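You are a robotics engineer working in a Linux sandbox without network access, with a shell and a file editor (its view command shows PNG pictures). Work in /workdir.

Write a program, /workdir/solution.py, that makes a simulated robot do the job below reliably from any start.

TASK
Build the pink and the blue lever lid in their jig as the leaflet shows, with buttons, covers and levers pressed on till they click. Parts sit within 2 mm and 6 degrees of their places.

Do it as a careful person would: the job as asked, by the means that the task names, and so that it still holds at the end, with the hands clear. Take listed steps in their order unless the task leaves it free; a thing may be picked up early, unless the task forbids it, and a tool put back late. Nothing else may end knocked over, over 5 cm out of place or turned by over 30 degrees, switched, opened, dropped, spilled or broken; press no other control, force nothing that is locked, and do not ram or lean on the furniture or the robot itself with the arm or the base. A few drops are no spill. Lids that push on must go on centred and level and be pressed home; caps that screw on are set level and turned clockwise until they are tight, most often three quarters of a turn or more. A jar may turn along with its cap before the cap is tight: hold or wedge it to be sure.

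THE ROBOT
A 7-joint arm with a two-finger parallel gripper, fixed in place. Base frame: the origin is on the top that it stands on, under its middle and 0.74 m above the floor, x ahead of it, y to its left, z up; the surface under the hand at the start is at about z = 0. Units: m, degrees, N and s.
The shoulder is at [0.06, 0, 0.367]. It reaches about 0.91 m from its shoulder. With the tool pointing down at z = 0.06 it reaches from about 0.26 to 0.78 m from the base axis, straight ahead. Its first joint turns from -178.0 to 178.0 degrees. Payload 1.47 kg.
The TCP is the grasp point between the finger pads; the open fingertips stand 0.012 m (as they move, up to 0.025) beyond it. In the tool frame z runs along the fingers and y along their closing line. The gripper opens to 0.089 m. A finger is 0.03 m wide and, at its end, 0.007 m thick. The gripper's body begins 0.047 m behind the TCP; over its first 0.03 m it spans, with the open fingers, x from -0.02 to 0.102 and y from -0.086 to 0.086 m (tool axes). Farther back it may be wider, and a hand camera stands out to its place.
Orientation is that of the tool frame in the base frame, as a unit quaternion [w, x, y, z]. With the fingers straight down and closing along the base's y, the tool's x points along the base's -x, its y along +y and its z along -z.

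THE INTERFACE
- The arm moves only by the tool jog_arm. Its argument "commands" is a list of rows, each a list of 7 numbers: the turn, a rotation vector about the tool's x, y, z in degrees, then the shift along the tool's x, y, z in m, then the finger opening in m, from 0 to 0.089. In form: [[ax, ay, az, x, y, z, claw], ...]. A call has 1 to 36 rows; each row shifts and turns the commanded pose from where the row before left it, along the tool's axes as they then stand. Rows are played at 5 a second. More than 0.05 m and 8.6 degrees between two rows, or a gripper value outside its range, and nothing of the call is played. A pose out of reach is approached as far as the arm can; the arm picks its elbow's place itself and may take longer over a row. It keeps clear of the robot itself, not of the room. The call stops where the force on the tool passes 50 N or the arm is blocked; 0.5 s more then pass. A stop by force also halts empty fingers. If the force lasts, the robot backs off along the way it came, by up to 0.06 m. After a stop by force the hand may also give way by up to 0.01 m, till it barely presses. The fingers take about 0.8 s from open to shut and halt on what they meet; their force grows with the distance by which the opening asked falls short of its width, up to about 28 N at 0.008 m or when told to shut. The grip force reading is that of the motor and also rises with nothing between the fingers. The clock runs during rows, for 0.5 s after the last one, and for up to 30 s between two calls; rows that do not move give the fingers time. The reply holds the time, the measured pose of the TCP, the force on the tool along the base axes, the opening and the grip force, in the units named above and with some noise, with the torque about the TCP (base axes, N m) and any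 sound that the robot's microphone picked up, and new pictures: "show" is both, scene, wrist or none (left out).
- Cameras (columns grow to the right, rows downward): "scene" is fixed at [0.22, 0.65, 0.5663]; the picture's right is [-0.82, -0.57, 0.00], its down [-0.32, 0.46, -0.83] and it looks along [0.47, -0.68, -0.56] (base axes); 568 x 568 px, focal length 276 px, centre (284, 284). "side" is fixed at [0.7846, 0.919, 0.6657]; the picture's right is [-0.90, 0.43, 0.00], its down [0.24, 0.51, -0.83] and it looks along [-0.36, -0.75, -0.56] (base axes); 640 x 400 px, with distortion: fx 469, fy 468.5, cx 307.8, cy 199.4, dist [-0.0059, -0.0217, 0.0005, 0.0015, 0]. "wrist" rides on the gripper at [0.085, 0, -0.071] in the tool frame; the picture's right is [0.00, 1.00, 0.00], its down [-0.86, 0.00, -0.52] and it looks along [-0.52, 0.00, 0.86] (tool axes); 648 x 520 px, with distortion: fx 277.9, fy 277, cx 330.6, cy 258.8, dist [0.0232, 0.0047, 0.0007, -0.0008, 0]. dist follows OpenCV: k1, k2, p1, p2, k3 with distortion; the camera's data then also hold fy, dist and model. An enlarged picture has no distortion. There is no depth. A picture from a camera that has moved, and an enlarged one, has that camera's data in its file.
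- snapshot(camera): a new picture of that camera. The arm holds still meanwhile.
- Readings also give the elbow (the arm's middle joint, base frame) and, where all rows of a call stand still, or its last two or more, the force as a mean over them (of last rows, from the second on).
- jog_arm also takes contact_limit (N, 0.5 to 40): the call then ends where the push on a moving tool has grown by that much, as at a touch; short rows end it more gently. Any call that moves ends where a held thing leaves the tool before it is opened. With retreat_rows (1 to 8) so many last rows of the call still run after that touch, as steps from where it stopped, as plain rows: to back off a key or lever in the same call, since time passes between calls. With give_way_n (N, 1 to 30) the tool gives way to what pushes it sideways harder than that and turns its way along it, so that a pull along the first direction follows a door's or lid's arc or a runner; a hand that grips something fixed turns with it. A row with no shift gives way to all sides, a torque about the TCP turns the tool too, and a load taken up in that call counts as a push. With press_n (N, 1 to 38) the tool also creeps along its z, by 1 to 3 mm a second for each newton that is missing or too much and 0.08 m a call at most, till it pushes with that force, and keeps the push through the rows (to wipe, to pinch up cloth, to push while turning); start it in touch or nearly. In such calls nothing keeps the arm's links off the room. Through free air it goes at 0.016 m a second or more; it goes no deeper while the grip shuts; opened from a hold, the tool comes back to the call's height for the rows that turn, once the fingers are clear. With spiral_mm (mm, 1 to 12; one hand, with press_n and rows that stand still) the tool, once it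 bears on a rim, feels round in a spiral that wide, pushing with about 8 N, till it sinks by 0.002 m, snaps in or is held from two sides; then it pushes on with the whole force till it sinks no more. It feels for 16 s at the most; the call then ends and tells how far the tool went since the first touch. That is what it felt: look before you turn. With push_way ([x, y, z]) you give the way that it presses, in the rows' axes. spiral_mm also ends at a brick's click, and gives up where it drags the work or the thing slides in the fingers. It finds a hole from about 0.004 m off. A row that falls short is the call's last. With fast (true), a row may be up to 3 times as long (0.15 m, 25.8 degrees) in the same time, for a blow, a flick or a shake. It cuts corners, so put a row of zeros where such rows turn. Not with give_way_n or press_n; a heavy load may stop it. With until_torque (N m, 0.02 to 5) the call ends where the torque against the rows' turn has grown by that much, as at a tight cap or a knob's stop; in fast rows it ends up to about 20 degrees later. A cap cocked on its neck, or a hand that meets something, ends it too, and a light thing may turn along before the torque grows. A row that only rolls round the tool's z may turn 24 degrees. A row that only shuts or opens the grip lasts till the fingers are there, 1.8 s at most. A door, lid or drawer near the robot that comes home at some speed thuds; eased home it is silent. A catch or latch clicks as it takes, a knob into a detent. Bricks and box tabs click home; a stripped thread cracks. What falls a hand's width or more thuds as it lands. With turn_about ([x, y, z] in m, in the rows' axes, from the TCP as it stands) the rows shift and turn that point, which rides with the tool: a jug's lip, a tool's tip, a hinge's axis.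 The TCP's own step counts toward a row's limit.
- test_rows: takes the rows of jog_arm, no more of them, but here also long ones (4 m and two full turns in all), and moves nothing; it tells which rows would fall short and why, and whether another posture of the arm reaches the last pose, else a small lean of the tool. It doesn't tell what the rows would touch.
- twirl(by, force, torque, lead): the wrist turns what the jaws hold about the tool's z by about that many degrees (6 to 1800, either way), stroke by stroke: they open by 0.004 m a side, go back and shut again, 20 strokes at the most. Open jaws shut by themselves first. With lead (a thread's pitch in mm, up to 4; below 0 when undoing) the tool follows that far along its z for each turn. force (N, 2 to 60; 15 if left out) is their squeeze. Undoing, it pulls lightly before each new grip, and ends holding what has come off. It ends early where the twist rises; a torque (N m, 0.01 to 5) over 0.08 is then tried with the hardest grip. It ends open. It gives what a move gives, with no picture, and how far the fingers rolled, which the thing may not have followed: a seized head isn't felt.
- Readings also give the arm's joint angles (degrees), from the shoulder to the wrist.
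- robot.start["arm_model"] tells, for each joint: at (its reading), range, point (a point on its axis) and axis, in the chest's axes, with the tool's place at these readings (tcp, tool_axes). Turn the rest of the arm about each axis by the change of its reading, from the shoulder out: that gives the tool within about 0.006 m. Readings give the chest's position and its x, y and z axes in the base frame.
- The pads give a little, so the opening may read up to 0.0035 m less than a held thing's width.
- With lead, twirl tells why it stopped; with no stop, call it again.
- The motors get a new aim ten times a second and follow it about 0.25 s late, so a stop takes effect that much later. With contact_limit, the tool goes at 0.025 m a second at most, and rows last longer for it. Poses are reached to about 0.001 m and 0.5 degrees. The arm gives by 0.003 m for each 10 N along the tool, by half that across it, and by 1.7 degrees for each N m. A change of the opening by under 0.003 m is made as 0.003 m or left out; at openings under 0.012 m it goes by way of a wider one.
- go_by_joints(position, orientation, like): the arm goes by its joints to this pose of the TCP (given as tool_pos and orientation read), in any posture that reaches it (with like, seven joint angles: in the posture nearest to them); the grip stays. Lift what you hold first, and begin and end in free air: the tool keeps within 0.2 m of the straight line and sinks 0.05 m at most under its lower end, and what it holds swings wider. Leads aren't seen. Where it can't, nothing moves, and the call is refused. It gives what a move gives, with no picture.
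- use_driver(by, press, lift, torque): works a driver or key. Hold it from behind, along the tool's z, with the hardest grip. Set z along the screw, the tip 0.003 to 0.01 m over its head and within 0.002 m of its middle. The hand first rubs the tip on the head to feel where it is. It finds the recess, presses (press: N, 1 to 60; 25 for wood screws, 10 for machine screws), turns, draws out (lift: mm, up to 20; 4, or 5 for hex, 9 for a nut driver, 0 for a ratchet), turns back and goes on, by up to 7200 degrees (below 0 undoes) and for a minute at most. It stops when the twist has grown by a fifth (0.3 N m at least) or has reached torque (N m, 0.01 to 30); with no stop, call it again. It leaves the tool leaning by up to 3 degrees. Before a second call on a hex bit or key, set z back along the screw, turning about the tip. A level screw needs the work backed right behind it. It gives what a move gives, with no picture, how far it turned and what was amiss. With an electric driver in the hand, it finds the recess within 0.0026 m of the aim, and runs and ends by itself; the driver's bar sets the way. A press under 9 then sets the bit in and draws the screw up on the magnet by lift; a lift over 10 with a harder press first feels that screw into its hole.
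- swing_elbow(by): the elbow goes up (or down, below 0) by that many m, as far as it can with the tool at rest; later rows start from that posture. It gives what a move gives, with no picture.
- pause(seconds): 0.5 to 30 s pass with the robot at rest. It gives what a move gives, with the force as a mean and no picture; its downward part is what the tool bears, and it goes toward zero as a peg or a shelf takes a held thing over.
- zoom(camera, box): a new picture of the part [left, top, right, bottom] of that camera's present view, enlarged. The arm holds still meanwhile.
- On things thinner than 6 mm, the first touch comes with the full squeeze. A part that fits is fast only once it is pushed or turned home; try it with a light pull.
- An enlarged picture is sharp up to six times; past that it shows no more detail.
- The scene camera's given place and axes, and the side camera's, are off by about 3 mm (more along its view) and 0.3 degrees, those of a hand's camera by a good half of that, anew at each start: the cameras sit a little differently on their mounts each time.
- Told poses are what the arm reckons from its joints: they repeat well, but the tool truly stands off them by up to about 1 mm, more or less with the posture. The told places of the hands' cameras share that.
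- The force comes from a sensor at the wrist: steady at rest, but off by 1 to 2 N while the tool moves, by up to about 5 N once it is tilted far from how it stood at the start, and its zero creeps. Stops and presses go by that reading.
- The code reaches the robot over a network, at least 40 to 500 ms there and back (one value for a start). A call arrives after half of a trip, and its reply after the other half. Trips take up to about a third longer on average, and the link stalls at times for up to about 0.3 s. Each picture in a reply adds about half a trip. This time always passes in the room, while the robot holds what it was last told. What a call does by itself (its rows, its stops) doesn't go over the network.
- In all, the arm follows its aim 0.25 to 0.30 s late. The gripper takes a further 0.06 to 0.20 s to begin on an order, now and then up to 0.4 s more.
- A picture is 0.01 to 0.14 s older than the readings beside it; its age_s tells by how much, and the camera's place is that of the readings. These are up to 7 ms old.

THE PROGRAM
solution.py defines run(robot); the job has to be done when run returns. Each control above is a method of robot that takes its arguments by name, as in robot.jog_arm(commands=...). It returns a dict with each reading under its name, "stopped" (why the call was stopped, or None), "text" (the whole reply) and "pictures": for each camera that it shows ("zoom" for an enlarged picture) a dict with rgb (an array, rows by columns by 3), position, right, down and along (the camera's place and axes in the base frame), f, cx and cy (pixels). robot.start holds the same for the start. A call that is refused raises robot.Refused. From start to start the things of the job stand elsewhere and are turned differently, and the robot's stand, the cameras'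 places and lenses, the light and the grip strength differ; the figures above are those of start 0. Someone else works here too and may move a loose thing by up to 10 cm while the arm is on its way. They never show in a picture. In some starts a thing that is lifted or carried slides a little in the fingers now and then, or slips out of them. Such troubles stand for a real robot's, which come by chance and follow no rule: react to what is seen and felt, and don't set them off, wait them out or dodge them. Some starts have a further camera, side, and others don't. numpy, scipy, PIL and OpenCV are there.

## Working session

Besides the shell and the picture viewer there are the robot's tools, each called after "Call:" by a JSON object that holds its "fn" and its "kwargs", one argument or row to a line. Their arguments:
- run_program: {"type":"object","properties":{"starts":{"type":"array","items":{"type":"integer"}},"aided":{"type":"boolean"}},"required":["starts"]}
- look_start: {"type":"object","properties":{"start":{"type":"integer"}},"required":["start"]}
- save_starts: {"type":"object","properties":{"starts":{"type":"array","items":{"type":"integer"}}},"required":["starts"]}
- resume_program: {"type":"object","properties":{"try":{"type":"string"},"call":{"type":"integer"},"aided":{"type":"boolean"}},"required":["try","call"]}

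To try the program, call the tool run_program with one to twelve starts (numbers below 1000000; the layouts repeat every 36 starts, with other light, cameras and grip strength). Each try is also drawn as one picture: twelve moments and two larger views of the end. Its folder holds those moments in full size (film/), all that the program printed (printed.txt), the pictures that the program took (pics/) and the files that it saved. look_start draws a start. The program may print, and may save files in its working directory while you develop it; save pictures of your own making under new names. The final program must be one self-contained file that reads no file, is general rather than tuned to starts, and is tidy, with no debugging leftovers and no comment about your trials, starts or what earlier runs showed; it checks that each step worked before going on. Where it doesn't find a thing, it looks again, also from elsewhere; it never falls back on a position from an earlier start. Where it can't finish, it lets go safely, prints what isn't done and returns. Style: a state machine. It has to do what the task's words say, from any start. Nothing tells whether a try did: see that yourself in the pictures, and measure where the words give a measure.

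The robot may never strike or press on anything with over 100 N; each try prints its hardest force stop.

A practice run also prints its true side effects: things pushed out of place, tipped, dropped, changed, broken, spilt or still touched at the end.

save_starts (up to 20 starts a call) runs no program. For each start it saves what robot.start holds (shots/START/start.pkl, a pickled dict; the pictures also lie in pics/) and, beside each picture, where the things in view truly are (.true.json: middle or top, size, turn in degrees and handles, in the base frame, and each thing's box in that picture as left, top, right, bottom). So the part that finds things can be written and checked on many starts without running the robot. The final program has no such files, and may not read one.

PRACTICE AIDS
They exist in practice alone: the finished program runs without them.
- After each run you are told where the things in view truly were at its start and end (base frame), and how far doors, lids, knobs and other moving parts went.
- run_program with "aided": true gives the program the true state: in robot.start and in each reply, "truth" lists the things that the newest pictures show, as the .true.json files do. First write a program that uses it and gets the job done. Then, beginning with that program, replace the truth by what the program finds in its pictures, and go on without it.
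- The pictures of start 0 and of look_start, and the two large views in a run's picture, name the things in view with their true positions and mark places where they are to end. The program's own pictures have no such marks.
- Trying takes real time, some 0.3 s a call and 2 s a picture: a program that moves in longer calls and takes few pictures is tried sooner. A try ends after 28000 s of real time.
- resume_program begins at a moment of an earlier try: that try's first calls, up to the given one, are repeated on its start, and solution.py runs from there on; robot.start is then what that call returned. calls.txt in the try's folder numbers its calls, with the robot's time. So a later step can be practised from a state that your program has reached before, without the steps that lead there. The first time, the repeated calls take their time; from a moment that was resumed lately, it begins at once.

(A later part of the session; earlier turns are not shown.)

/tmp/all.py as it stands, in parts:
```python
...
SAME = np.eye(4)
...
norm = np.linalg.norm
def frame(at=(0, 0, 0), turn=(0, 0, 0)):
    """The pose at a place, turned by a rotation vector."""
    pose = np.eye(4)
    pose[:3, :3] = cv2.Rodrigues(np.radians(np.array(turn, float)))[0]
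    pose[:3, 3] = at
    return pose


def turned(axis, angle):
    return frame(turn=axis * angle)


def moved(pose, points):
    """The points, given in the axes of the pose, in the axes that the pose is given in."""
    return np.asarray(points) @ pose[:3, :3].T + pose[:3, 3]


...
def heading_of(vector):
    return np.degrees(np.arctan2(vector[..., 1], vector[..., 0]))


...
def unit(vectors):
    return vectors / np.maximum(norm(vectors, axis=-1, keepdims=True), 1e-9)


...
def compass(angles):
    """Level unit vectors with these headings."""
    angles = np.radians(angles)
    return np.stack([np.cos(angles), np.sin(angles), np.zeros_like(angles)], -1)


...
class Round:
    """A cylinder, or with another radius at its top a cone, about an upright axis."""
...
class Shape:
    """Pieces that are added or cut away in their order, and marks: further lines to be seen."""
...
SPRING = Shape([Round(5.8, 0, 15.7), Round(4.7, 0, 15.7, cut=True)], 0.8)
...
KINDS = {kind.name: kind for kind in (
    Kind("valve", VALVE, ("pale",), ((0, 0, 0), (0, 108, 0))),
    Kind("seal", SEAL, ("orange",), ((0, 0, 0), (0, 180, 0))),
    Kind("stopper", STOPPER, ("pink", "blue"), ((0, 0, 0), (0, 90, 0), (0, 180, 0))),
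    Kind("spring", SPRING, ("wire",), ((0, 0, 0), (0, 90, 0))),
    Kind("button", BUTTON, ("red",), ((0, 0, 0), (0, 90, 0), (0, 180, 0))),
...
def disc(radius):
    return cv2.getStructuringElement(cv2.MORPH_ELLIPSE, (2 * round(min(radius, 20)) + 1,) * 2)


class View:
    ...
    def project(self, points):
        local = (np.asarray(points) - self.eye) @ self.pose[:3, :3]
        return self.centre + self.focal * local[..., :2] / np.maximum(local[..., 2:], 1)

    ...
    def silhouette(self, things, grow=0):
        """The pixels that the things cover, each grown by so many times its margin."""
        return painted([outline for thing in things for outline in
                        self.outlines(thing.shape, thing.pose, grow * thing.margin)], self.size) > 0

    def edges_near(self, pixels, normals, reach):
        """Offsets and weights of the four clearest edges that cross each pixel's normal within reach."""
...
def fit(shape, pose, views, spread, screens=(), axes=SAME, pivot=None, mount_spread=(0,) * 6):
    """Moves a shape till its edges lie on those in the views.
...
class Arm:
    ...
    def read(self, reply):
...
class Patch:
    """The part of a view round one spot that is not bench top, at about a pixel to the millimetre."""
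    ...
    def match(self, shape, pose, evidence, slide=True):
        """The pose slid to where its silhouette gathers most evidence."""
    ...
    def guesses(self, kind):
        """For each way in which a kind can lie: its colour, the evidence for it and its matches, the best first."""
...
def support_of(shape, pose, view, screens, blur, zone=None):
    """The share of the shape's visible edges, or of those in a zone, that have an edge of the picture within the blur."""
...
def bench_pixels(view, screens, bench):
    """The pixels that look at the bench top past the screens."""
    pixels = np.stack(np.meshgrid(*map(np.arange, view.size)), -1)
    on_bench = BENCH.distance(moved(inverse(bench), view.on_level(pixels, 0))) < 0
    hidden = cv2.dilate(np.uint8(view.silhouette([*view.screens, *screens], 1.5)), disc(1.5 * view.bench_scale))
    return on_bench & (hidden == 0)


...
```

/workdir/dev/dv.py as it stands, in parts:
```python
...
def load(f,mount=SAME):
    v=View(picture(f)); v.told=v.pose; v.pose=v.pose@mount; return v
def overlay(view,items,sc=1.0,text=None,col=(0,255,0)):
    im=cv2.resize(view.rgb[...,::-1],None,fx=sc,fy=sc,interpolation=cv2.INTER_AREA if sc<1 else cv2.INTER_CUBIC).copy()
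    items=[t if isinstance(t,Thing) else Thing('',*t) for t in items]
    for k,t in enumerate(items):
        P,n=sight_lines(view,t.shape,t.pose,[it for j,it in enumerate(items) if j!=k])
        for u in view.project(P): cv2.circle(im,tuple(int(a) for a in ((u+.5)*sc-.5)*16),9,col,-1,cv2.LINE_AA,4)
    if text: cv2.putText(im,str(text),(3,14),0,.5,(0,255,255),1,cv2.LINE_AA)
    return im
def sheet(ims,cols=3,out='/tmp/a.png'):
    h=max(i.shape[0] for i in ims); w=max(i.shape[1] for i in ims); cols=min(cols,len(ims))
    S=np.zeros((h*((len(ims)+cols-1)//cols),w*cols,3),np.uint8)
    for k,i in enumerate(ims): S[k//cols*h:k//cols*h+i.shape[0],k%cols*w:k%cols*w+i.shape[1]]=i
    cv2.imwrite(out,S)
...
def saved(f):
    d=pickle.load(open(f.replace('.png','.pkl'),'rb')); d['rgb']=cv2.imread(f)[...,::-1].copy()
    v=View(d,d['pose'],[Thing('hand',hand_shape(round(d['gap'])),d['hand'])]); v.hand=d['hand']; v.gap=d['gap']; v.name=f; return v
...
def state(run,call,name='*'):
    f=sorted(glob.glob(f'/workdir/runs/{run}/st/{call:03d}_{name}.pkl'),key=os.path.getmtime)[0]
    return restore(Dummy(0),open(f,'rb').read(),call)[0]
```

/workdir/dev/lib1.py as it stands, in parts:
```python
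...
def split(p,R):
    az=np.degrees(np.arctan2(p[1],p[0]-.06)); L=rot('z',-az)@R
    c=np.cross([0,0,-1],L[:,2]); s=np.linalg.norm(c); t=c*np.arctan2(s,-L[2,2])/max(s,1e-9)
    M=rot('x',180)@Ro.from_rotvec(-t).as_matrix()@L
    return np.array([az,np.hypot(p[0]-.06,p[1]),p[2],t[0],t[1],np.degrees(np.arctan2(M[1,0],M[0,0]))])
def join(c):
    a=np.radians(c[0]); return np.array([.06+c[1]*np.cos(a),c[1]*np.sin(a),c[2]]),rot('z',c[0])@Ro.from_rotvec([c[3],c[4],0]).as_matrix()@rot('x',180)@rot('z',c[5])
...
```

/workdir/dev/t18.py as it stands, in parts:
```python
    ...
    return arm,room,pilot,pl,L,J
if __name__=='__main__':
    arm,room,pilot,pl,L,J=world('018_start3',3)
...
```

View /tmp/a.png

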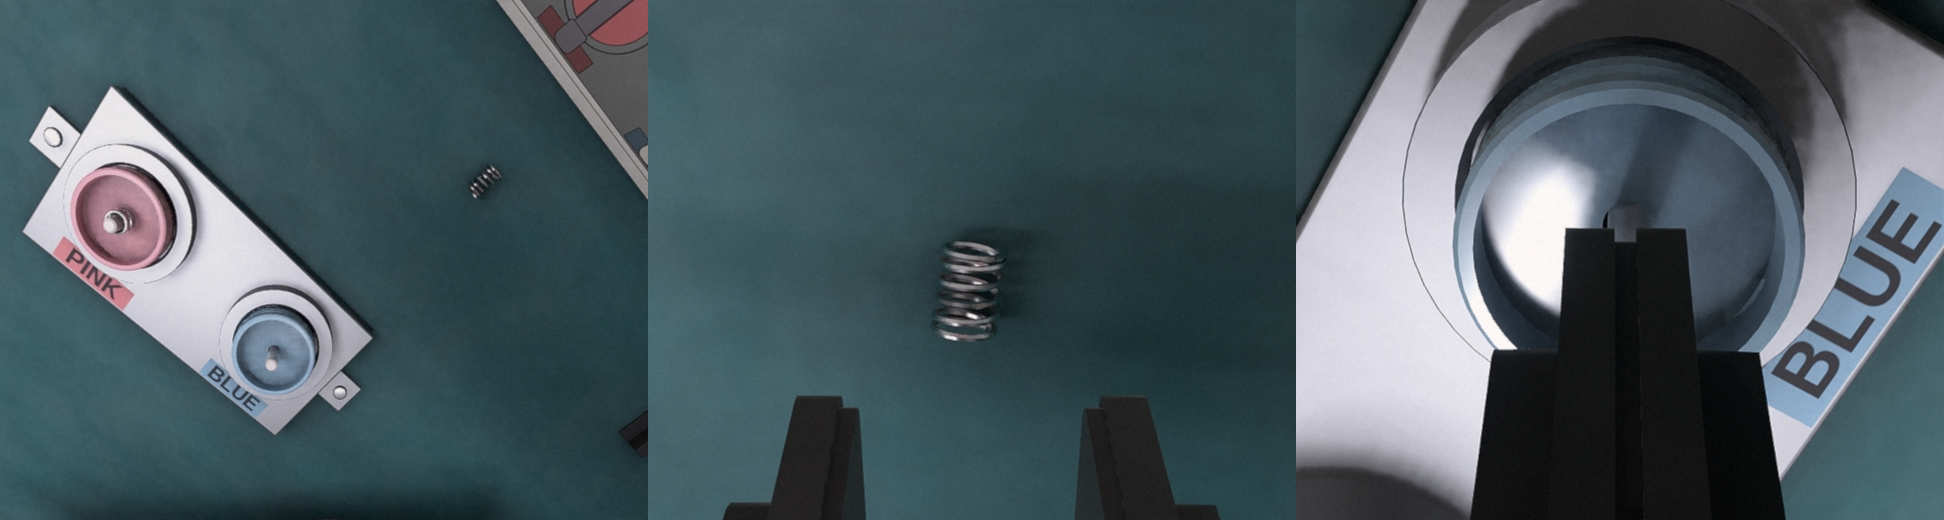

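```bash
cd /workdir/dev; sed -n '462,548p' ../runs/026_start20/log.txt | cut -c1-170 | sed 's/  */ /g'; cat > tt.py <<'E'
from dv import *
ims=[]
for n in (56,57,58,59,61,62):
    v=saved('/workdir/runs/026_start20/v%03d.png'%n)
    ims.append(cv2.resize(v.rgb[...,::-1],None,fx=.7,fy=.7))
sheet(ims)
E
python3 tt.py
```

```text
 t450.1 [-16.2 297.7 92.8 -12.4 -6.3 116.4] J [ -2. 4. -17. 163. -60. 13. -60.] F [ 0.2 -0.4 0.2] g26.5 
 t451.2 [-16.3 297.7 92. -12.5 -6.5 116.6] J [ -2. 4. -17. 162. -60. 13. -60.] F [ 0.2 -0.6 0. ] g26.5 
 view 55
 seen spring wire [ 354.2 -104.6 5.8 -94.6 48.5 94.6] (140, 0.62, 1.0, 0.3) w4.0; doubts
plan spring [ 354.2 -104.6 5.8 -94.6 48.5 94.6] [-18.7 305.2 29.8 -8.2 -11.4 144.4] open 26.5 cost 17.5 False
TROUBLE it looks different from each side
STATE recover spring blue 591 s call 281
 t454.3 [-16.3 297.8 92. -12.5 -6.5 116.6] J [ -2. 4. -17. 162. -60. 13. -60.] F [ 0.1 -0.6 0. ] g26.5 
STATE choose spring blue 592 s call 282
plan spring [ 354.2 -104.6 5.8 -94.6 48.5 94.6] [-18.7 305.2 29.8 -8.2 -11.4 144.4] open 26.5 cost 17.5 False
STATE approach spring blue 594 s call 282
 t457.1 [-17. 292.9 88.3 -8.4 -11.4 142.8] J [ -5. 6. -22. 161. -89. 4. -63.] F [ 0.1 -0.7 0.2] g26.5 
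 t458.2 [-17. 293. 88.1 -8.4 -11.3 142.7] J [ -5. 6. -22. 161. -89. 4. -63.] F [ 0.1 -0.7 0. ] g26.5 
 view 56
 seen spring wire [ 355.5 -102.7 5.8 -104.7 37.2 104.7] (151, 0.68, 1.0, 0.39) w4.0; doubts
plan spring [ 355.5 -102.7 5.8 -104.7 37.2 104.7] [-18.6 304.8 29.8 -4.9 -13.1 159.5] open 26.5 cost 17.8 False
STATE grasp spring blue 600 s call 285
 t461.5 [-17.6 291.6 88.2 -5.3 -12.9 158.4] J [ -12. 8. -18. 159. -106. 0. -64.] F [-0.2 -0.6 0. ] g26.5 
 t464.6 [-18.5 305.7 29.3 -5. -12.9 159.2] J [ -29. 25. 3. 147. -136. 7. -31.] F [ 0.2 -0.6 0. ] g26.5 
 t466.0 [-18.5 305.7 29.2 -5.1 -13. 159.2] J [ -29. 25. 3. 147. -136. 7. -31.] F [ 0. -0.6 -0.1] g12.7 
grasped 12.7 [-0.5 0.8 0.7 0.2 0. 0.2]
 t467.1 [-17.7 291.5 88. -5.2 -12.9 158.4] J [ -5. 9. -24. 158. -109. -1. -61.] F [ 0.1 -0.8 0.2] g12.7 
STATE set_down spring blue 606 s call 289
 t469.1 [-17.7 292.1 88. -0.2 -0.1 158.5] J [ 27. 33. -58. 141. -124. -33. -38.] F [ 0.1 -1. -0.3] g12.7 
REFUSED [ 12.9 17.6 0. 142.4 0. 20. 97.8]
 t476.4 [ 13. 404.7 87.7 0. 0.2 -97.9] J [ 16. 18. -3. 142. 3. 20. 96.] F [ 0.1 -0.5 -0.1] g12.7 
 t478.7 [ 12.9 404.2 49.4 -54.6 7.3 -97.7] J [ 61. 47. -26. 118. -32. 55. 149.] F [-0.1 -0.4 -0.1] g12.7 
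 t481.4 [ 8. 401.3 26.8 -55.1 2.8 -93. ] J [ 57. 50. -27. 120. -35. 50. 150.] F [ 0. -0.5 3.6] g12.7 stopped in row 7: the force on the tool changed by as muc
 t482.7 [ 8.1 402.3 26.6 -55. 2.7 -93. ] J [ 57. 50. -27. 120. -35. 50. 150.] F [ 0.9 -0.5 3.2] g24.7 
 t483.8 [ 15.1 405.9 60.8 -54.2 9.4 -99.9] J [ 61. 46. -25. 117. -32. 58. 149.] F [ 0.1 -0.7 -0.4] g24.7 
 t484.9 [ 15.1 406.2 60.6 -54.3 9.5 -100. ] J [ 61. 46. -25. 117. -32. 58. 149.] F [ 0.1 -0.6 -0.1] g24.7 
 view 57
 seen spring wire [457.6 59.8 -0. 0. 0. 0. ] (126, 0.71, 1.0, 0.28) w4.0; doubts
STATE choose spring blue 625 s call 298
plan spring [457.6 59.8 -0. 0. 0. 0. ] [ 8.4 402. 33.8 -13.8 2. -98.4] open 26.5 cost 4.8 True
STATE approach spring blue 628 s call 298
 t487.8 [ 15.1 406.4 92.1 -54.2 9.4 -99.9] J [ 62. 41. -26. 119. -32. 61. 147.] F [ 0. -0.5 0.1] g24.7 
 t489.7 [ 10.4 404.9 91.9 -13.8 2.4 -100.4] J [ 17. 19. -2. 138. -27. 29. 129.] F [ 0. -0.6 0.1] g24.7 
 t490.8 [ 10.4 405. 91.8 -13.8 2.4 -100.4] J [ 17. 19. -2. 138. -27. 29. 129.] F [ 0. -0.8 0. ] g24.7 
 view 58
 seen spring wire [457.9 57.1 -0. 0. 0. 0. ] (111, 0.67, 1.0, 0.28) w4.0; doubts
plan spring [457.9 57.1 -0. 0. 0. 0. ] [ 8. 401.8 33.8 -13.9 2. -98. ] open 26.5 cost 4.2 True
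STATE grasp spring blue 635 s call 302
 t493.4 [ 10.1 404.9 91.9 -13.8 2.3 -100.1] J [ 17. 19. -3. 138. -27. 29. 128.] F [ 0.3 -0.7 0.1] g24.7 
 t496.5 [ 8. 401.7 33.2 -13.8 1.9 -98. ] J [ 18. 29. -7. 137. -32. 20. 132.] F [ 0.4 -0.8 0.1] g24.7 
 t497.8 [ 8. 402.1 34.2 -13.9 1.8 -98. ] J [ 18. 29. -7. 137. -32. 20. 132.] F [ 0.1 -0.9 0.3] g11.7 
grasped 11.700000000000001 [ 0. -0.3 -0.4 0.2 -0. 0. ]
 t498.9 [ 10. 403.6 92. -13.8 2.4 -100. ] J [ 17. 19. -3. 138. -26. 29. 128.] F [ 0. -0.6 -0.3] g11.7 
STATE carry spring blue 640 s call 306
 t499.8 [ 10. 403.8 105.9 -13.8 2.4 -100. ] J [ 17. 16. -3. 139. -25. 31. 127.] F [-0.1 -0.8 -0.1] g11.7 
 t501.4 [ 7.8 204.6 105.9 -12.9 5.3 -113.1] J [ 17. -12. -4. 175. -30. 27. 146.] F [ 0.1 -0.7 -0.1] g11.7 
STATE line_up spring blue 643 s call 308
 t502.6 [ 7.9 204.5 105.9 -12.9 5.3 -112.9] J [ 17. -12. -4. 175. -30. 27. 146.] F [ 0.2 -0.8 -0. ] g11.7 
 view 59
held [-0.1 -0.6 0.4] [ 0. -0.1 0.2] 0.38
base stopper [-0.3 0.2 0. ] [ 0. 0. -0.] 0.60
STATE insert spring blue 645 s call 310
 t504.1 [ 7.9 203.7 98.9 -12.9 5.3 -113. ] J [ 16. -10. -3. 175. -32. 25. 148.] F [ 0.3 -0.7 0.1] g11.7 
 t505.0 [ 7.9 203.4 99. -12.9 5.3 -112.9] J [ 16. -10. -3. 175. -32. 25. 148.] F [ 0.2 -0.7 0. ] g11.7 
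 t506.5 [ 8. 202.9 91.4 -12.9 5.4 -113.1] J [ 14. -7. -3. 174. -35. 23. 150.] F [ 0.1 -0.7 0.8] g11.7 stopped in row 4: the force on the tool changed by 
insert 0 height 56.8 off [-0.4 0. 23.5 0.1 0. 29.7]
 t507.4 [ 7.9 202.7 106.6 -12.9 5.3 -113. ] J [ 17. -13. -3. 175. -29. 27. 146.] F [ 0.2 -1. 0. ] g10.9 
STATE carry spring blue 651 s call 314
STATE line_up spring blue 651 s call 314
 t508.6 [ 7.9 203. 106.5 -12.9 5.3 -113. ] J [ 17. -13. -3. 175. -30. 27. 146.] F [ 0.1 -0.8 -0.2] g10.9 
 view 60
held [-0. 0.1 0.7] [-0.1 -1.2 -0. ] 0.40
base stopper [ 0.1 -0.1 0. ] [ 0. 0. -0.] 0.59
STATE insert spring blue 653 s call 316
 t510.2 [ 8. 204.3 99.8 -13.9 5.9 -113. ] J [ 16. -10. -2. 174. -32. 26. 149.] F [ 0.1 -0.8 0. ] g10.9 
 t511.1 [ 7.9 202.9 99.9 -13.9 5.9 -112.9] J [ 16. -10. -2. 174. -32. 26. 149.] F [-0.1 -0.8 -0.2] g10.9 
 t511.9 [ 8.3 203.9 100.1 -13.8 6.1 -113.4] J [ 16. -10. -2. 174. -32. 26. 149.] F [ 0.1 -0.8 -0.1] g10.9 
 t512.8 [ 7.9 203.9 99.8 -13.9 5.9 -112.9] J [ 16. -10. -2. 174. -32. 26. 149.] F [ 0. -0.9 -0.2] g10.9 
 t513.7 [ 8. 203. 99.5 -13.9 5.9 -113.1] J [ 16. -10. -2. 174. -32. 26. 149.] F [ 0.1 -0.8 0.1] g10.9 
 t515.3 [ 8. 204.1 92.1 -13.9 5.9 -113. ] J [ 14. -7. -2. 174. -35. 24. 151.] F [ 0. -0.6 0.9] g10.9 stopped in row 5: the force on the tool changed by 
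insert 1 height 56.8 off [ 0.3 0.5 23.5 0.2 0.2 29.7]
 t516.2 [ 8.1 203.1 106.5 -14.3 5.9 -113.1] J [ 16. -12. -2. 174. -30. 29. 148.] F [ 0.1 -0.7 -0.2] g10.9 
TROUBLE it does not go in
STATE recover spring blue 663 s call 323
 t517.3 [ 8. 203.2 106.6 -14.3 6. -113.2] J [ 16. -12. -2. 174. -30. 29. 148.] F [ 0. -0.7 -0.3] g10.9 
STATE set_down spring blue 664 s call 324
 t518.8 [ 0.2 315.5 107.1 -15.3 0.3 -91.7] J [ 11. 4. -6. 157. -37. 25. 130.] F [ 0.1 -0.8 -0.2] g10.9 
 t519.9 [ 0.3 315.7 74. -15.2 0.4 -91.8] J [ 11. 12. -8. 155. -44. 19. 138.] F [ 0.2 -0.7 -0.1] g10.9 
 t522.6 [ -1.7 314.9 34.9 -15.2 -0. -89.8] J [ 10. 22. -11. 152. -57. 13. 148.] F [ 0. -1.1 0. ] g11.2 stopped in row 8: the force on the tool changed by as muc
 t523.8 [ -1.6 314.9 34.9 -15.2 0. -89.8] J [ 10. 22. -11. 152. -57. 13. 148.] F [ 0.1 -0.9 -0.1] g24.7 
 t524.9 [ 1.3 314.8 92.5 -15.2 0.6 -92.7] J [ 8. 7. -3. 156. -40. 23. 134.] F [-0.2 -0.9 -0.6] g24.7 
 t526.1 [ 1.3 315.1 92.5 -15.2 0.6 -92.8] J [ 8. 7. -3. 156. -40. 23. 134.] F [ 0.1 -0.8 -0.2] g24.7 
```

View /tmp/a.png

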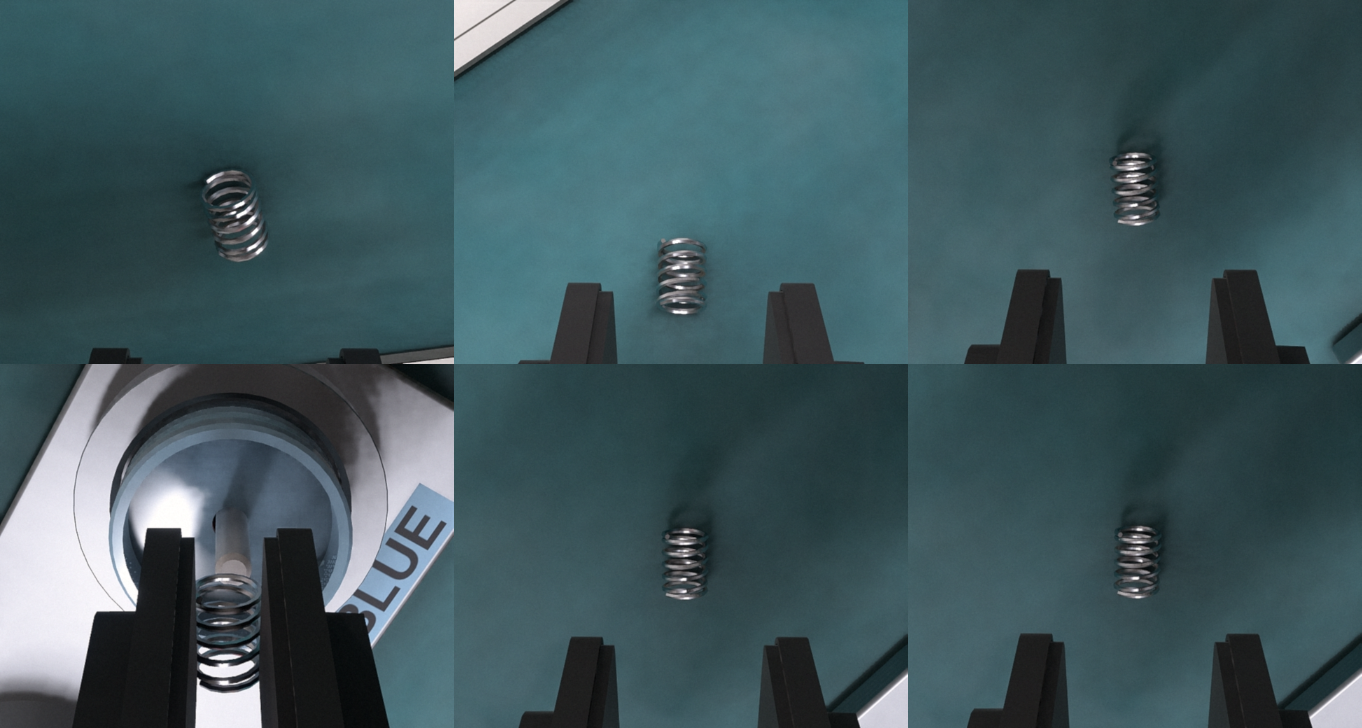

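```bash
cd /workdir/dev; cat > tt.py <<'E'
from dv import *
import dv
j=state('026_start20',298,'choose')
ims=[]
def dbg(view):
    screens=j.room.screens(); clear=bench_pixels(view,screens,j.scout.leaflet.pose)
    scale=view.bench_scale
    left = cv2.morphologyEx(np.uint8((view.covered > 0.5) & clear), cv2.MORPH_CLOSE, disc(scale))
    left = cv2.morphologyEx(left, cv2.MORPH_OPEN, disc(1.3 * scale))
    count, labels, stats, _ = cv2.connectedComponentsWithStats(left)
    spot = labels == 1 + stats[1:, 4].argmax()
    patch=Patch(view,spot,clear,50)
    for colour,ev,m in patch.guesses(KINDS['spring']):
        out=[]
        for mm in m[:3]:
            f=fit(SPRING,mm.pose,[view],(1.5,1.5,0,0,0,8*(len(m)>1)),screens,axes=turned(Z,heading_of(mm.pose[:3,0])))
            m2=patch.match(SPRING,f.pose,ev,slide=False)
            out.append('%d/%.2f->%d/%.2f s%.2f h%d'%(mm.area,mm.share,m2.area,m2.share,f.support,heading_of(f.pose[:3,2])))
            if mm is m[0]:
                c=view.project(moved(f.pose,SPRING.middle)).astype(int)
                im=overlay(view,[(SPRING,f.pose)],2)[2*c[1]-130:2*c[1]+130,2*c[0]-110:2*c[0]+110]; ims.append(im)
        print('  ',len(m),out)
    e=cv2.resize(np.uint8(np.clip(ev*100+110,0,255)),None,fx=1/patch.zoom*2,fy=1/patch.zoom*2); h,w=e.shape
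    ims.append(cv2.cvtColor(e[h//2-130:h//2+130,w//2-110:w//2+110],cv2.COLOR_GRAY2BGR))
for n in (43,56,57,58,61,67):
    print(n); dbg(saved('/workdir/runs/026_start20/v%03d.png'%n))
sheet(ims,6)
E
python3 tt.py; grep -h "seen spring wire \[[^]]*\] ([^)]*) w4.0; doubts" ../runs/02[3-6]*/log.txt | sed 's/.*(\(.*\)) w4.*/\1/' | awk -F, '{print $4}' | sort -n | uniq -c | awk '{printf "%s:%s ",$2,$1}'
```

```text
43
   1 ['115/0.68->109/0.64 s0.24 h0']
   12 ['104/0.47->104/0.47 s0.24 h125', '104/0.47->103/0.47 s0.24 h-54', '99/0.45->89/0.41 s0.24 h139']
56
   1 ['140/0.64->138/0.62 s0.31 h0']
   12 ['139/0.62->148/0.66 s0.39 h140', '139/0.62->149/0.67 s0.40 h-39', '124/0.55->136/0.62 s0.35 h128']
57
   1 ['133/0.75->129/0.73 s0.28 h0']
   12 ['120/0.54->121/0.56 s0.31 h93', '120/0.54->121/0.56 s0.31 h-85', '101/0.45->100/0.46 s0.19 h117']
58
   1 ['112/0.66->112/0.66 s0.30 h0']
   12 ['126/0.61->111/0.50 s0.32 h85', '126/0.61->110/0.49 s0.32 h-94', '97/0.45->98/0.45 s0.27 h116']
61
   1 ['103/0.63->102/0.62 s0.27 h0']
   12 ['104/0.48->108/0.50 s0.34 h87', '104/0.48->108/0.50 s0.35 h-92', '87/0.40->96/0.44 s0.22 h68']
67
   1 ['71/0.54->74/0.56 s0.23 h0']
   12 ['77/0.38->68/0.33 s0.28 h85', '77/0.38->68/0.33 s0.29 h-93', '70/0.35->72/0.35 s0.30 h79']
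0.23:1 0.24:1 0.26:1 0.27:1 0.28:5 0.29:3 0.3:3 0.31:1 0.32:1 0.38:1 0.39:1 0.42:2 0.43:2 0.44:2 0.45:2 0.46:1 0.47:3 0.48:4 0.49:5 0.5:3 0.51:6 0.52:3 0.53:4 0.54:4 0.55:7 0.56:5 0.57:4 0.58:1 0.59:1 0.63:1 
```

View /tmp/a.png

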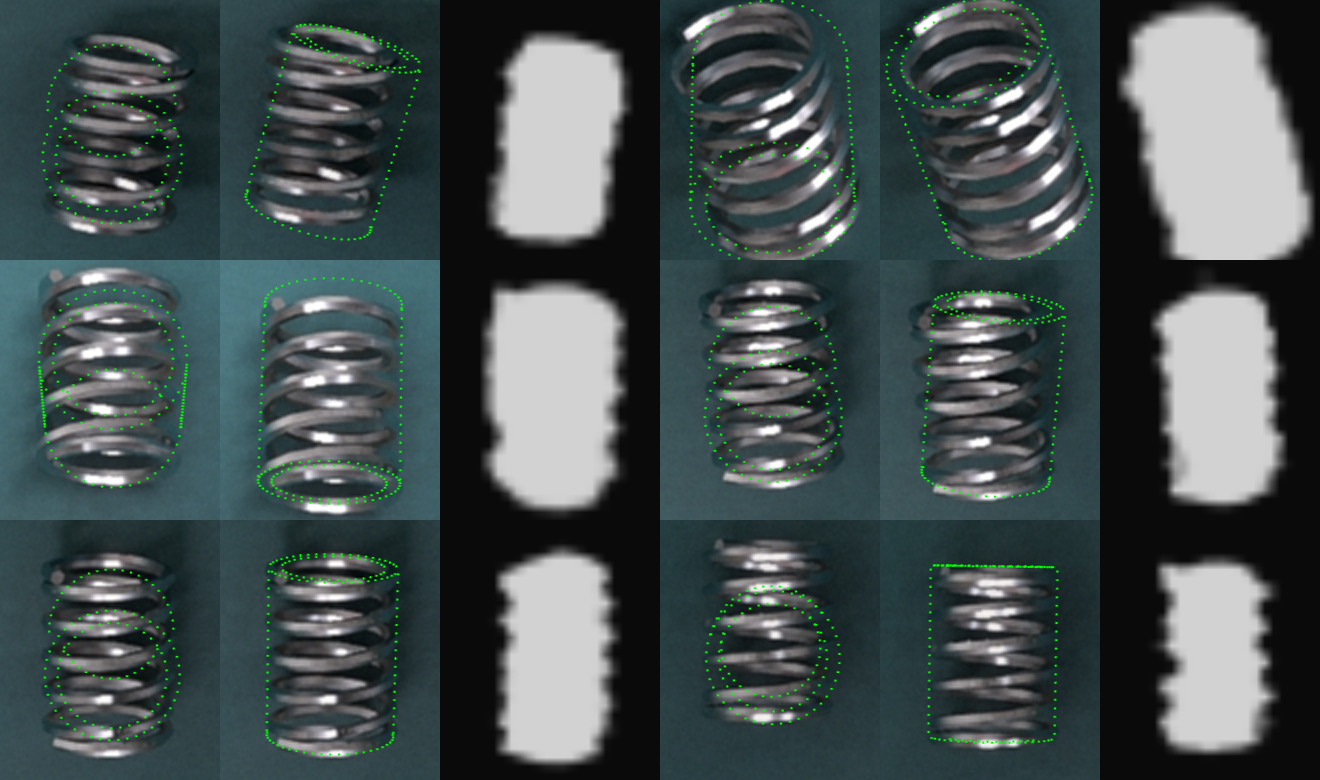

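```bash
cd /workdir/dev; cat > t20.py <<'E'
from dv import *
import re
from multiprocessing import Pool
def cases():
    for d in sorted(glob.glob('/workdir/runs/02[3-6]*')):
        n=None
        for l in open(d+'/log.txt'):
            if l.startswith('   view'): n=int(l.split()[1])
            for m in re.finditer(r'spring wire \[([^]]*)\] \(([^)]*)\) w([\d.]+)',l):
                yield d,n,np.array(m.group(1).split(),float),float(m.group(3))
COILS=Shape([Round(5.2,z,z+.01) for z in np.arange(.6,15.7,2.9)],0.8)
ang=np.arange(0,360,10)
rings=np.vstack([np.c_[compass(ang)*5.2+Z*z,compass(ang+90)] for z in np.linspace(.6,15.1,6)])
def coil(view,pose):
    P=moved(pose,rings[:,:3]); T=rings[:,3:]@pose[:3,:3].T
    along=view.project(P+.1*T)-view.project(P); L=norm(along,axis=1)
    n=unit(along)@[[0,1],[-1,0]]
    sc=view.scale(P)
    off,w=view.edges_near(view.project(P),n,1.3*np.median(sc))
    return np.average(w.max(1),weights=L)
def grain(view,pose):
    P=moved(pose,rings[:,:3]); T=rings[:,3:]@pose[:3,:3].T
    return 0
def one(c):
    d,n,p,w=c
    view=saved(d+'/v%03d.png'%n)
    clear=bench_pixels(view,[],frame((0,-3000,0))@SAME)|True
    clear=~view.silhouette(view.screens,1.5)
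    scale=view.bench_scale
    left = cv2.morphologyEx(np.uint8((view.covered > 0.5) & clear), cv2.MORPH_CLOSE, disc(scale))
    left = cv2.morphologyEx(left, cv2.MORPH_OPEN, disc(1.3 * scale))
    count, labels, stats, cent = cv2.connectedComponentsWithStats(left)
    u=view.project(moved(frame(p[:3],p[3:]),SPRING.middle))
    k=1+norm(cent[1:]-u,axis=1).argmin()
    if stats[k,4]>400*scale**2: return None
    patch=Patch(view,labels==k,clear,50)
    out=[]
    for colour,ev,m in patch.guesses(KINDS['spring']):
        best=[]
        for mm in m[:4:2]:
            f=fit(SPRING,mm.pose,[view],(1.5,1.5,0,0,0,8*(len(m)>1)),(),axes=turned(Z,heading_of(mm.pose[:3,0])))
            m2=patch.match(SPRING,f.pose,ev,slide=False)
            best.append((coil(view,f.pose),m2.area,f.support))
        out.append(max(best))
    return d[-11:],n,w,np.round(np.ravel(out),2)
if __name__=='__main__':
    for r in Pool(os.cpu_count()).map(one,list(cases())):
        if r and len(r[3])==6: print(r[0],r[1],r[2],r[3],'coil %+.2f'%(r[3][0]-r[3][3]),'old %+.2f'%((r[3][1]-r[3][4])/max(r[3][1],r[3][4])+r[3][2]-r[3][5]))
E
nproc; time python3 t20.py > /tmp/t20.txt; grep start20 /tmp/t20.txt; echo; grep -v start20 /tmp/t20.txt | awk '$3>3' | sort -k12 -g | awk '{print $(NF-2), $NF}' | sort -g | head -8;echo;  grep -v start20 /tmp/t20.txt | awk '$3<3' | awk '{print $(NF-2), $NF}' | sort -g | head -12; wc -l /tmp/t20.txt
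```

```text
2
026_start20 5 1.7 [  0.6 206.6   0.4   0.5 178.9   0.3] coil +0.04 old +0.27
026_start20 9 1.4 [  0.5 145.8   0.4   0.5 124.    0.3] coil +0.02 old +0.24
026_start20 11 2.9 [  0.8 221.7   0.6   0.7 172.2   0.3] coil +0.09 old +0.53
026_start20 13 1.2 [  0.5 130.4   0.4   0.5 113.2   0.4] coil +0.04 old +0.21
026_start20 14 1.3 [  0.7 178.7   0.5   0.6 172.4   0.4] coil +0.06 old +0.10
026_start20 35 4.0 [  0.8 156.6   0.5   0.7 137.1   0.3] coil +0.05 old +0.34
026_start20 36 4.0 [  0.8 171.4   0.5   0.6 129.1   0.3] coil +0.17 old +0.41
026_start20 42 1.7 [ 0.4 60.8  0.2  0.6 85.9  0.3] coil -0.17 old -0.36
026_start20 43 4.0 [  0.6 109.1   0.2   0.8 104.    0.2] coil -0.15 old +0.05
026_start20 45 1.7 [  0.7 118.2   0.3   0.7 120.6   0.3] coil -0.01 old -0.02
026_start20 46 4.0 [ 0.5 50.8  0.2  0.8 86.7  0.4] coil -0.33 old -0.64
026_start20 47 4.0 [  0.7 138.5   0.3   0.8 139.3   0.3] coil -0.09 old -0.02
026_start20 48 4.0 [  0.6  80.9   0.2   0.8 149.5   0.3] coil -0.20 old -0.60
026_start20 49 4.0 [  0.7 127.7   0.3   0.8 133.9   0.3] coil -0.07 old -0.11
026_start20 50 4.0 [  0.6  82.4   0.2   0.8 149.1   0.3] coil -0.18 old -0.60
026_start20 51 4.0 [  0.7 128.9   0.3   0.8 134.1   0.3] coil -0.10 old -0.09
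026_start20 52 4.0 [  0.6  90.2   0.2   0.8 153.6   0.3] coil -0.19 old -0.55
026_start20 53 4.0 [  0.7 134.    0.3   0.8 144.6   0.4] coil -0.09 old -0.15
026_start20 54 4.0 [  0.7 135.4   0.3   0.8 136.5   0.4] coil -0.06 old -0.07
026_start20 55 4.0 [  0.6  78.3   0.2   0.8 151.7   0.3] coil -0.16 old -0.63
026_start20 56 4.0 [  0.7 138.4   0.3   0.8 148.3   0.4] coil -0.07 old -0.15
026_start20 57 4.0 [  0.6 129.2   0.3   0.8 121.5   0.3] coil -0.14 old +0.03
026_start20 58 4.0 [  0.7 112.4   0.3   0.8 111.    0.3] coil -0.12 old -0.01
026_start20 61 4.0 [  0.6 102.5   0.3   0.8 108.    0.3] coil -0.19 old -0.12
026_start20 62 4.0 [  0.7 104.4   0.3   0.8 100.5   0.3] coil -0.15 old +0.02
026_start20 65 1.6 [ 0.6 68.2  0.3  0.6 46.   0.3] coil -0.03 old +0.30
026_start20 66 4.0 [  0.8 114.9   0.3   0.8 112.2   0.5] coil -0.03 old -0.14
026_start20 67 4.0 [ 0.6 74.7  0.2  0.8 68.6  0.3] coil -0.28 old +0.03
026_start20 68 4.0 [  0.7 108.9   0.3   0.7 103.6   0.3] coil -0.08 old +0.02
026_start20 71 4.0 [  0.6 110.4   0.3   0.8 114.5   0.3] coil -0.17 old -0.13

-0.01 +0.07
-0.01 +0.13
-0.01 +0.17
+0.00 +0.10
+0.00 +0.10
+0.00 +0.11
+0.00 +0.14
+0.00 +0.15

-0.13 -0.44
-0.04 -0.13
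-0.02 +0.09
-0.01 +0.04
+0.00 +0.02
+0.00 +0.16
+0.01 +0.04
+0.01 +0.12
+0.01 +0.25
+0.02 +0.07
+0.02 +0.10
+0.02 +0.50
198 /tmp/t20.txt
real	0m32.352s
user	0m56.262s
sys	0m5.343s
```

```bash
cd /workdir/dev; python3 - <<'E'
s=open('t20.py').read()
s=s.replace('''def grain(view,pose):
    P=moved(pose,rings[:,:3]); T=rings[:,3:]@pose[:3,:3].T
    return 0''','''def grain(view,pose):
    P=moved(pose,rings2[:,:3]); T=rings2[:,3:]@pose[:3,:3].T
    along=unit(view.project(P+.1*T)-view.project(P))
    a,d=(cv2.remap(s,np.float32([view.project(P)]),None,cv2.INTER_LINEAR)[0,:,1] for s in view.slopes)
    g=np.hypot(a,d)
    return 1-((a*along[:,0]+d*along[:,1])**2/(g+1e-6)).sum()/g.sum()
ang2=np.arange(0,360,6)
rings2=np.vstack([np.c_[compass(ang2)*5.2+Z*z,compass(ang2+90)] for z in np.linspace(.6,15.1,30)])
COILS=Shape([Round(.1,0,1)],marks=rings)''')
s=s.replace("best.append((coil(view,f.pose),m2.area,f.support))","best.append((coil(view,f.pose),m2.area,f.support,grain(view,f.pose),support_of(COILS,f.pose,view,(),1.0)))")
s=s[:s.index("if __name__")]+'''if __name__=='__main__':
    R=[r for r in Pool(2).map(one,list(cases())) if r and len(r[3])==10]
    pickle.dump(R,open('/tmp/t20.pkl','wb'))
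'''
open('t20.py','w').write(s)
E
python3 t20.py; cat > tt.py <<'E'
import pickle,numpy as np
np.set_printoptions(precision=2,suppress=True,linewidth=200)
R=pickle.load(open('/tmp/t20.pkl','rb'))
for close in (1,0):
  for name,f in (('coil',lambda a:a[0]-a[5]),('grain',lambda a:a[3]-a[8]),('sup',lambda a:a[4]-a[9]),('old',lambda a:(a[1]-a[6])/max(a[1],a[6])+a[2]-a[7]),('old+3g',lambda a:(a[1]-a[6])/max(a[1],a[6])+a[2]-a[7]+3*(a[3]-a[8])),('old+3s',lambda a:(a[1]-a[6])/max(a[1],a[6])+a[2]-a[7]+3*(a[4]-a[9]))):
    ly=[f(r[3]) for r in R if 'start20' in r[0] and r[1]>=42 and (r[2]>3)==close]
    up=[f(r[3]) for r in R if not('start20' in r[0] and r[1]>=42) and (r[2]>3)==close]
    print(close,name,'lying top',np.sort(ly)[::-1][:7],'upright low',np.sort(up)[:8],np.median(up))
E
python3 tt.py
```

```text
1 coil lying top [-0.03 -0.06 -0.07 -0.07 -0.08 -0.09 -0.09] upright low [-0.01 -0.01 -0.01  0.    0.    0.    0.    0.  ] 0.09500000000000003
1 grain lying top [-0.02 -0.04 -0.04 -0.04 -0.04 -0.06 -0.06] upright low [-0.01 -0.01  0.    0.    0.01  0.01  0.01  0.02] 0.08999999999999997
1 sup lying top [-0.02 -0.02 -0.02 -0.02 -0.03 -0.04 -0.05] upright low [-0.04 -0.03 -0.01 -0.01 -0.01 -0.01  0.    0.  ] 0.08999999999999997
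1 old lying top [ 0.05  0.03  0.03  0.02  0.02 -0.01 -0.02] upright low [-0.04 -0.    0.07  0.07  0.1   0.1   0.11  0.13] 0.37789060273696795
1 old+3g lying top [-0.14 -0.19 -0.19 -0.2  -0.22 -0.23 -0.24] upright low [0.04 0.06 0.07 0.08 0.14 0.14 0.15 0.17] 0.6411399901824584
1 old+3s lying top [-0.08 -0.13 -0.13 -0.17 -0.18 -0.18 -0.2 ] upright low [0.03 0.04 0.07 0.08 0.08 0.1  0.1  0.1 ] 0.6657831266839424
0 coil lying top [-0.01 -0.03 -0.17] upright low [-0.13 -0.04 -0.02 -0.01  0.    0.    0.01  0.01] 0.14
0 grain lying top [ 0.05  0.01 -0.08] upright low [-0.07 -0.06 -0.06 -0.05 -0.04 -0.04 -0.04 -0.04] 0.10000000000000009
0 sup lying top [-0.02 -0.09 -0.18] upright low [-0.06 -0.05 -0.05 -0.03 -0.03 -0.01 -0.01  0.  ] 0.13
0 old lying top [ 0.3  -0.02 -0.36] upright low [-0.44 -0.13 -0.1   0.02  0.04  0.04  0.05  0.07] 0.5202779181404749
0 old+3g lying top [ 0.13  0.06 -0.33] upright low [-0.25 -0.2  -0.11 -0.04 -0.01 -0.01  0.01  0.03] 0.7908971341547835
0 old+3s lying top [ 0.03 -0.08 -0.9 ] upright low [-0.62 -0.28 -0.13 -0.07  0.04  0.07  0.1   0.14] 0.8385220255249073
```

```bash
cd /workdir/runs; grep -n -B9 -A4 "limit at 50" 026_start24/log.txt | cut -c1-210 | sed 's/  */ /g'; grep -h "limit at 50" 02[3-6]*/log.txt | wc -l; cat 026_start24/calls.txt | sed -n '1,3p' | cut -c1-200
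```

```text
243- t249.7 [ 14.8 245.1 100.5 -0.1 0.1 90.2] J [ 15. -7. 0. 174. -1. 13. -90.] F [0.2 0.1 0.3] g13.6 
244- view 30
245-held [ 0.2 -0. -0.7] [-0.2 0.8 -0.2] 0.49
246-base valve [-0.2 -0.2 0. ] [0. 0. 0.] 0.62
247-STATE insert seal blue 397 s call 150
248- t250.8 [ 14.8 245. 90. -0.6 0.1 90.1] J [ 13. -3. 1. 174. -4. 9. -87.] F [ 0.3 -0.2 0.4] g13.6 
249- t251.6 [ 14.8 244.6 89.9 -0.6 0.1 90.1] J [ 14. -3. 1. 174. -4. 9. -87.] F [0.3 0. 0.4] g13.6 
250- t252.4 [ 15.1 244.9 89.8 -0.6 0.1 89.9] J [ 14. -3. 1. 174. -4. 9. -87.] F [0.3 0. 0.2] g13.6 
251- t253.2 [ 15. 244.8 89.8 -0.6 0.1 89.9] J [ 14. -3. 1. 174. -4. 9. -87.] F [0.1 0. 0.2] g13.6 
252: t257.2 [ 14.8 245.1 44.7 -0.7 0.2 90.2] J [ 19. 14. -7. 171. -13. -4. -80.] F [0.2 0.1 0.2] g13.6 stopped in row 16: the force on the tool passed its limit at 50 N (the readings are from after t
253-insert 0 height 16.8 off [ 0.8 0. 0.5 -0.1 0.1 130.2]
254-STATE release seal blue 406 s call 155
255- t258.2 [ 14.8 245.4 45. -0.6 0.1 90.1] J [ 19. 14. -7. 171. -13. -4. -80.] F [ 0.1 -0.2 1.8] g20.8 
256- t259.3 [ 14.8 244.9 95. -0.6 -0. 90.1] J [ 11. -5. 4. 174. -2. 11. -88.] F [0. 0. 0.1] g20.8 
2
1 4.5 s jog_arm
2 6.7 s go_by_joints
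3 7.8 s pause
```

```bash
cd /workdir/runs; cat 026_start24/printed.txt | head; ls 026_start24 | grep -v "^v[0-9]"; grep -h "^insert" 02[3-6]*/log.txt -B1 | grep "^   t" | grep -o "F \[[^]]*\]" | sed 's/[][]//g' | awk '{print int($4)}' | sort -n | uniq -c | awk '{printf "%s:%s ",$2,$1}'; echo; cat 02[3-6]*/log.txt | grep "^   t" | sed 's/.*J \[//; s/\].*//' | awk '{j=$6; if(j<0)j=-j; b=int(j/5)*5; if(b>30)b=30; c[b]++} END{for(k in c) print k,c[k]}' | sort -n
```

```text
Both lids are built.
calls.txt
film
film.png
log.txt
pics
printed.txt
solution.py
st
0:219 1:57 2:17 3:10 4:8 5:6 6:3 7:4 8:1 
0 233
5 466
10 1264
15 1605
20 1465
25 1124
30 2752
```

```bash
cd /workdir/dev; cat > slips.py <<'E'
import glob,re,sys,numpy as np
n=0
for d in sorted(glob.glob('/workdir/runs/0*')):
    try: L=open(d+'/log.txt').read().split('\n')
    except: continue
    jig=None; st=''; hold=None; prev=None; grasps=0; ev=[]
    for l in L:
        if l.startswith('jig'): jig=np.array(re.findall(r'-?\d+\.?\d*',l)[:2],float)
        if l.startswith('STATE'):
            st=' '.join(l.split()[1:4])
            if l.split()[1] in('release','choose'): hold=None
        if l.startswith('grasped'): hold=float(l.split()[1]); grasps+=1; hold=hold if hold>2 else None
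        m=re.match(r'   t([\d.]+) \[([^]]*)\].* g([\d.]+)',l)
        if m:
            p=np.array(m.group(2).split(),float); g=float(m.group(3))
            xy=np.array([60+p[1]*np.cos(np.radians(p[0])),p[1]*np.sin(np.radians(p[0]))])
            if hold and jig is not None and (g<hold-3.5 or 'left the tool' in l or 'held thing' in l):
                ev.append('%s: g%.0f->%.0f z%.0f jigdist %.0f->%.0f'%(st,hold,g,p[2],np.linalg.norm(prev-jig),np.linalg.norm(xy-jig))); hold=None
            prev=xy
    if grasps: print(d[-11:],grasps,' | '.join(ev))
E
python3 slips.py | awk 'NF>2'; python3 slips.py | awk '{s+=$2} END{print NR,"runs",s,"grasps"}'
```

```text
/017_start2 15 carry seal pink: g14->0 z101 jigdist 137->137
/018_start0 19 grasp valve blue: g7->0 z109 jigdist 326->326
/018_start1 16 set_down seal pink: g12->0 z38 jigdist 137->144 | carry cover blue: g60->30 z132 jigdist 266->65
/023_start1 16 set_down lever blue: g66->49 z36 jigdist 428->444 | insert lever blue: g18->0 z110 jigdist 50->70
025_start13 18 set_down seal blue: g12->0 z81 jigdist 404->383 | grasp stopper blue: g51->34 z94 jigdist 173->173
026_start20 13 carry spring pink: g13->0 z104 jigdist 165->41 | grasp spring blue: g11->0 z91 jigdist 173->160 | set_down spring blue: g12->0 z38 jigdist 103->107
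32 runs 477 grasps
```

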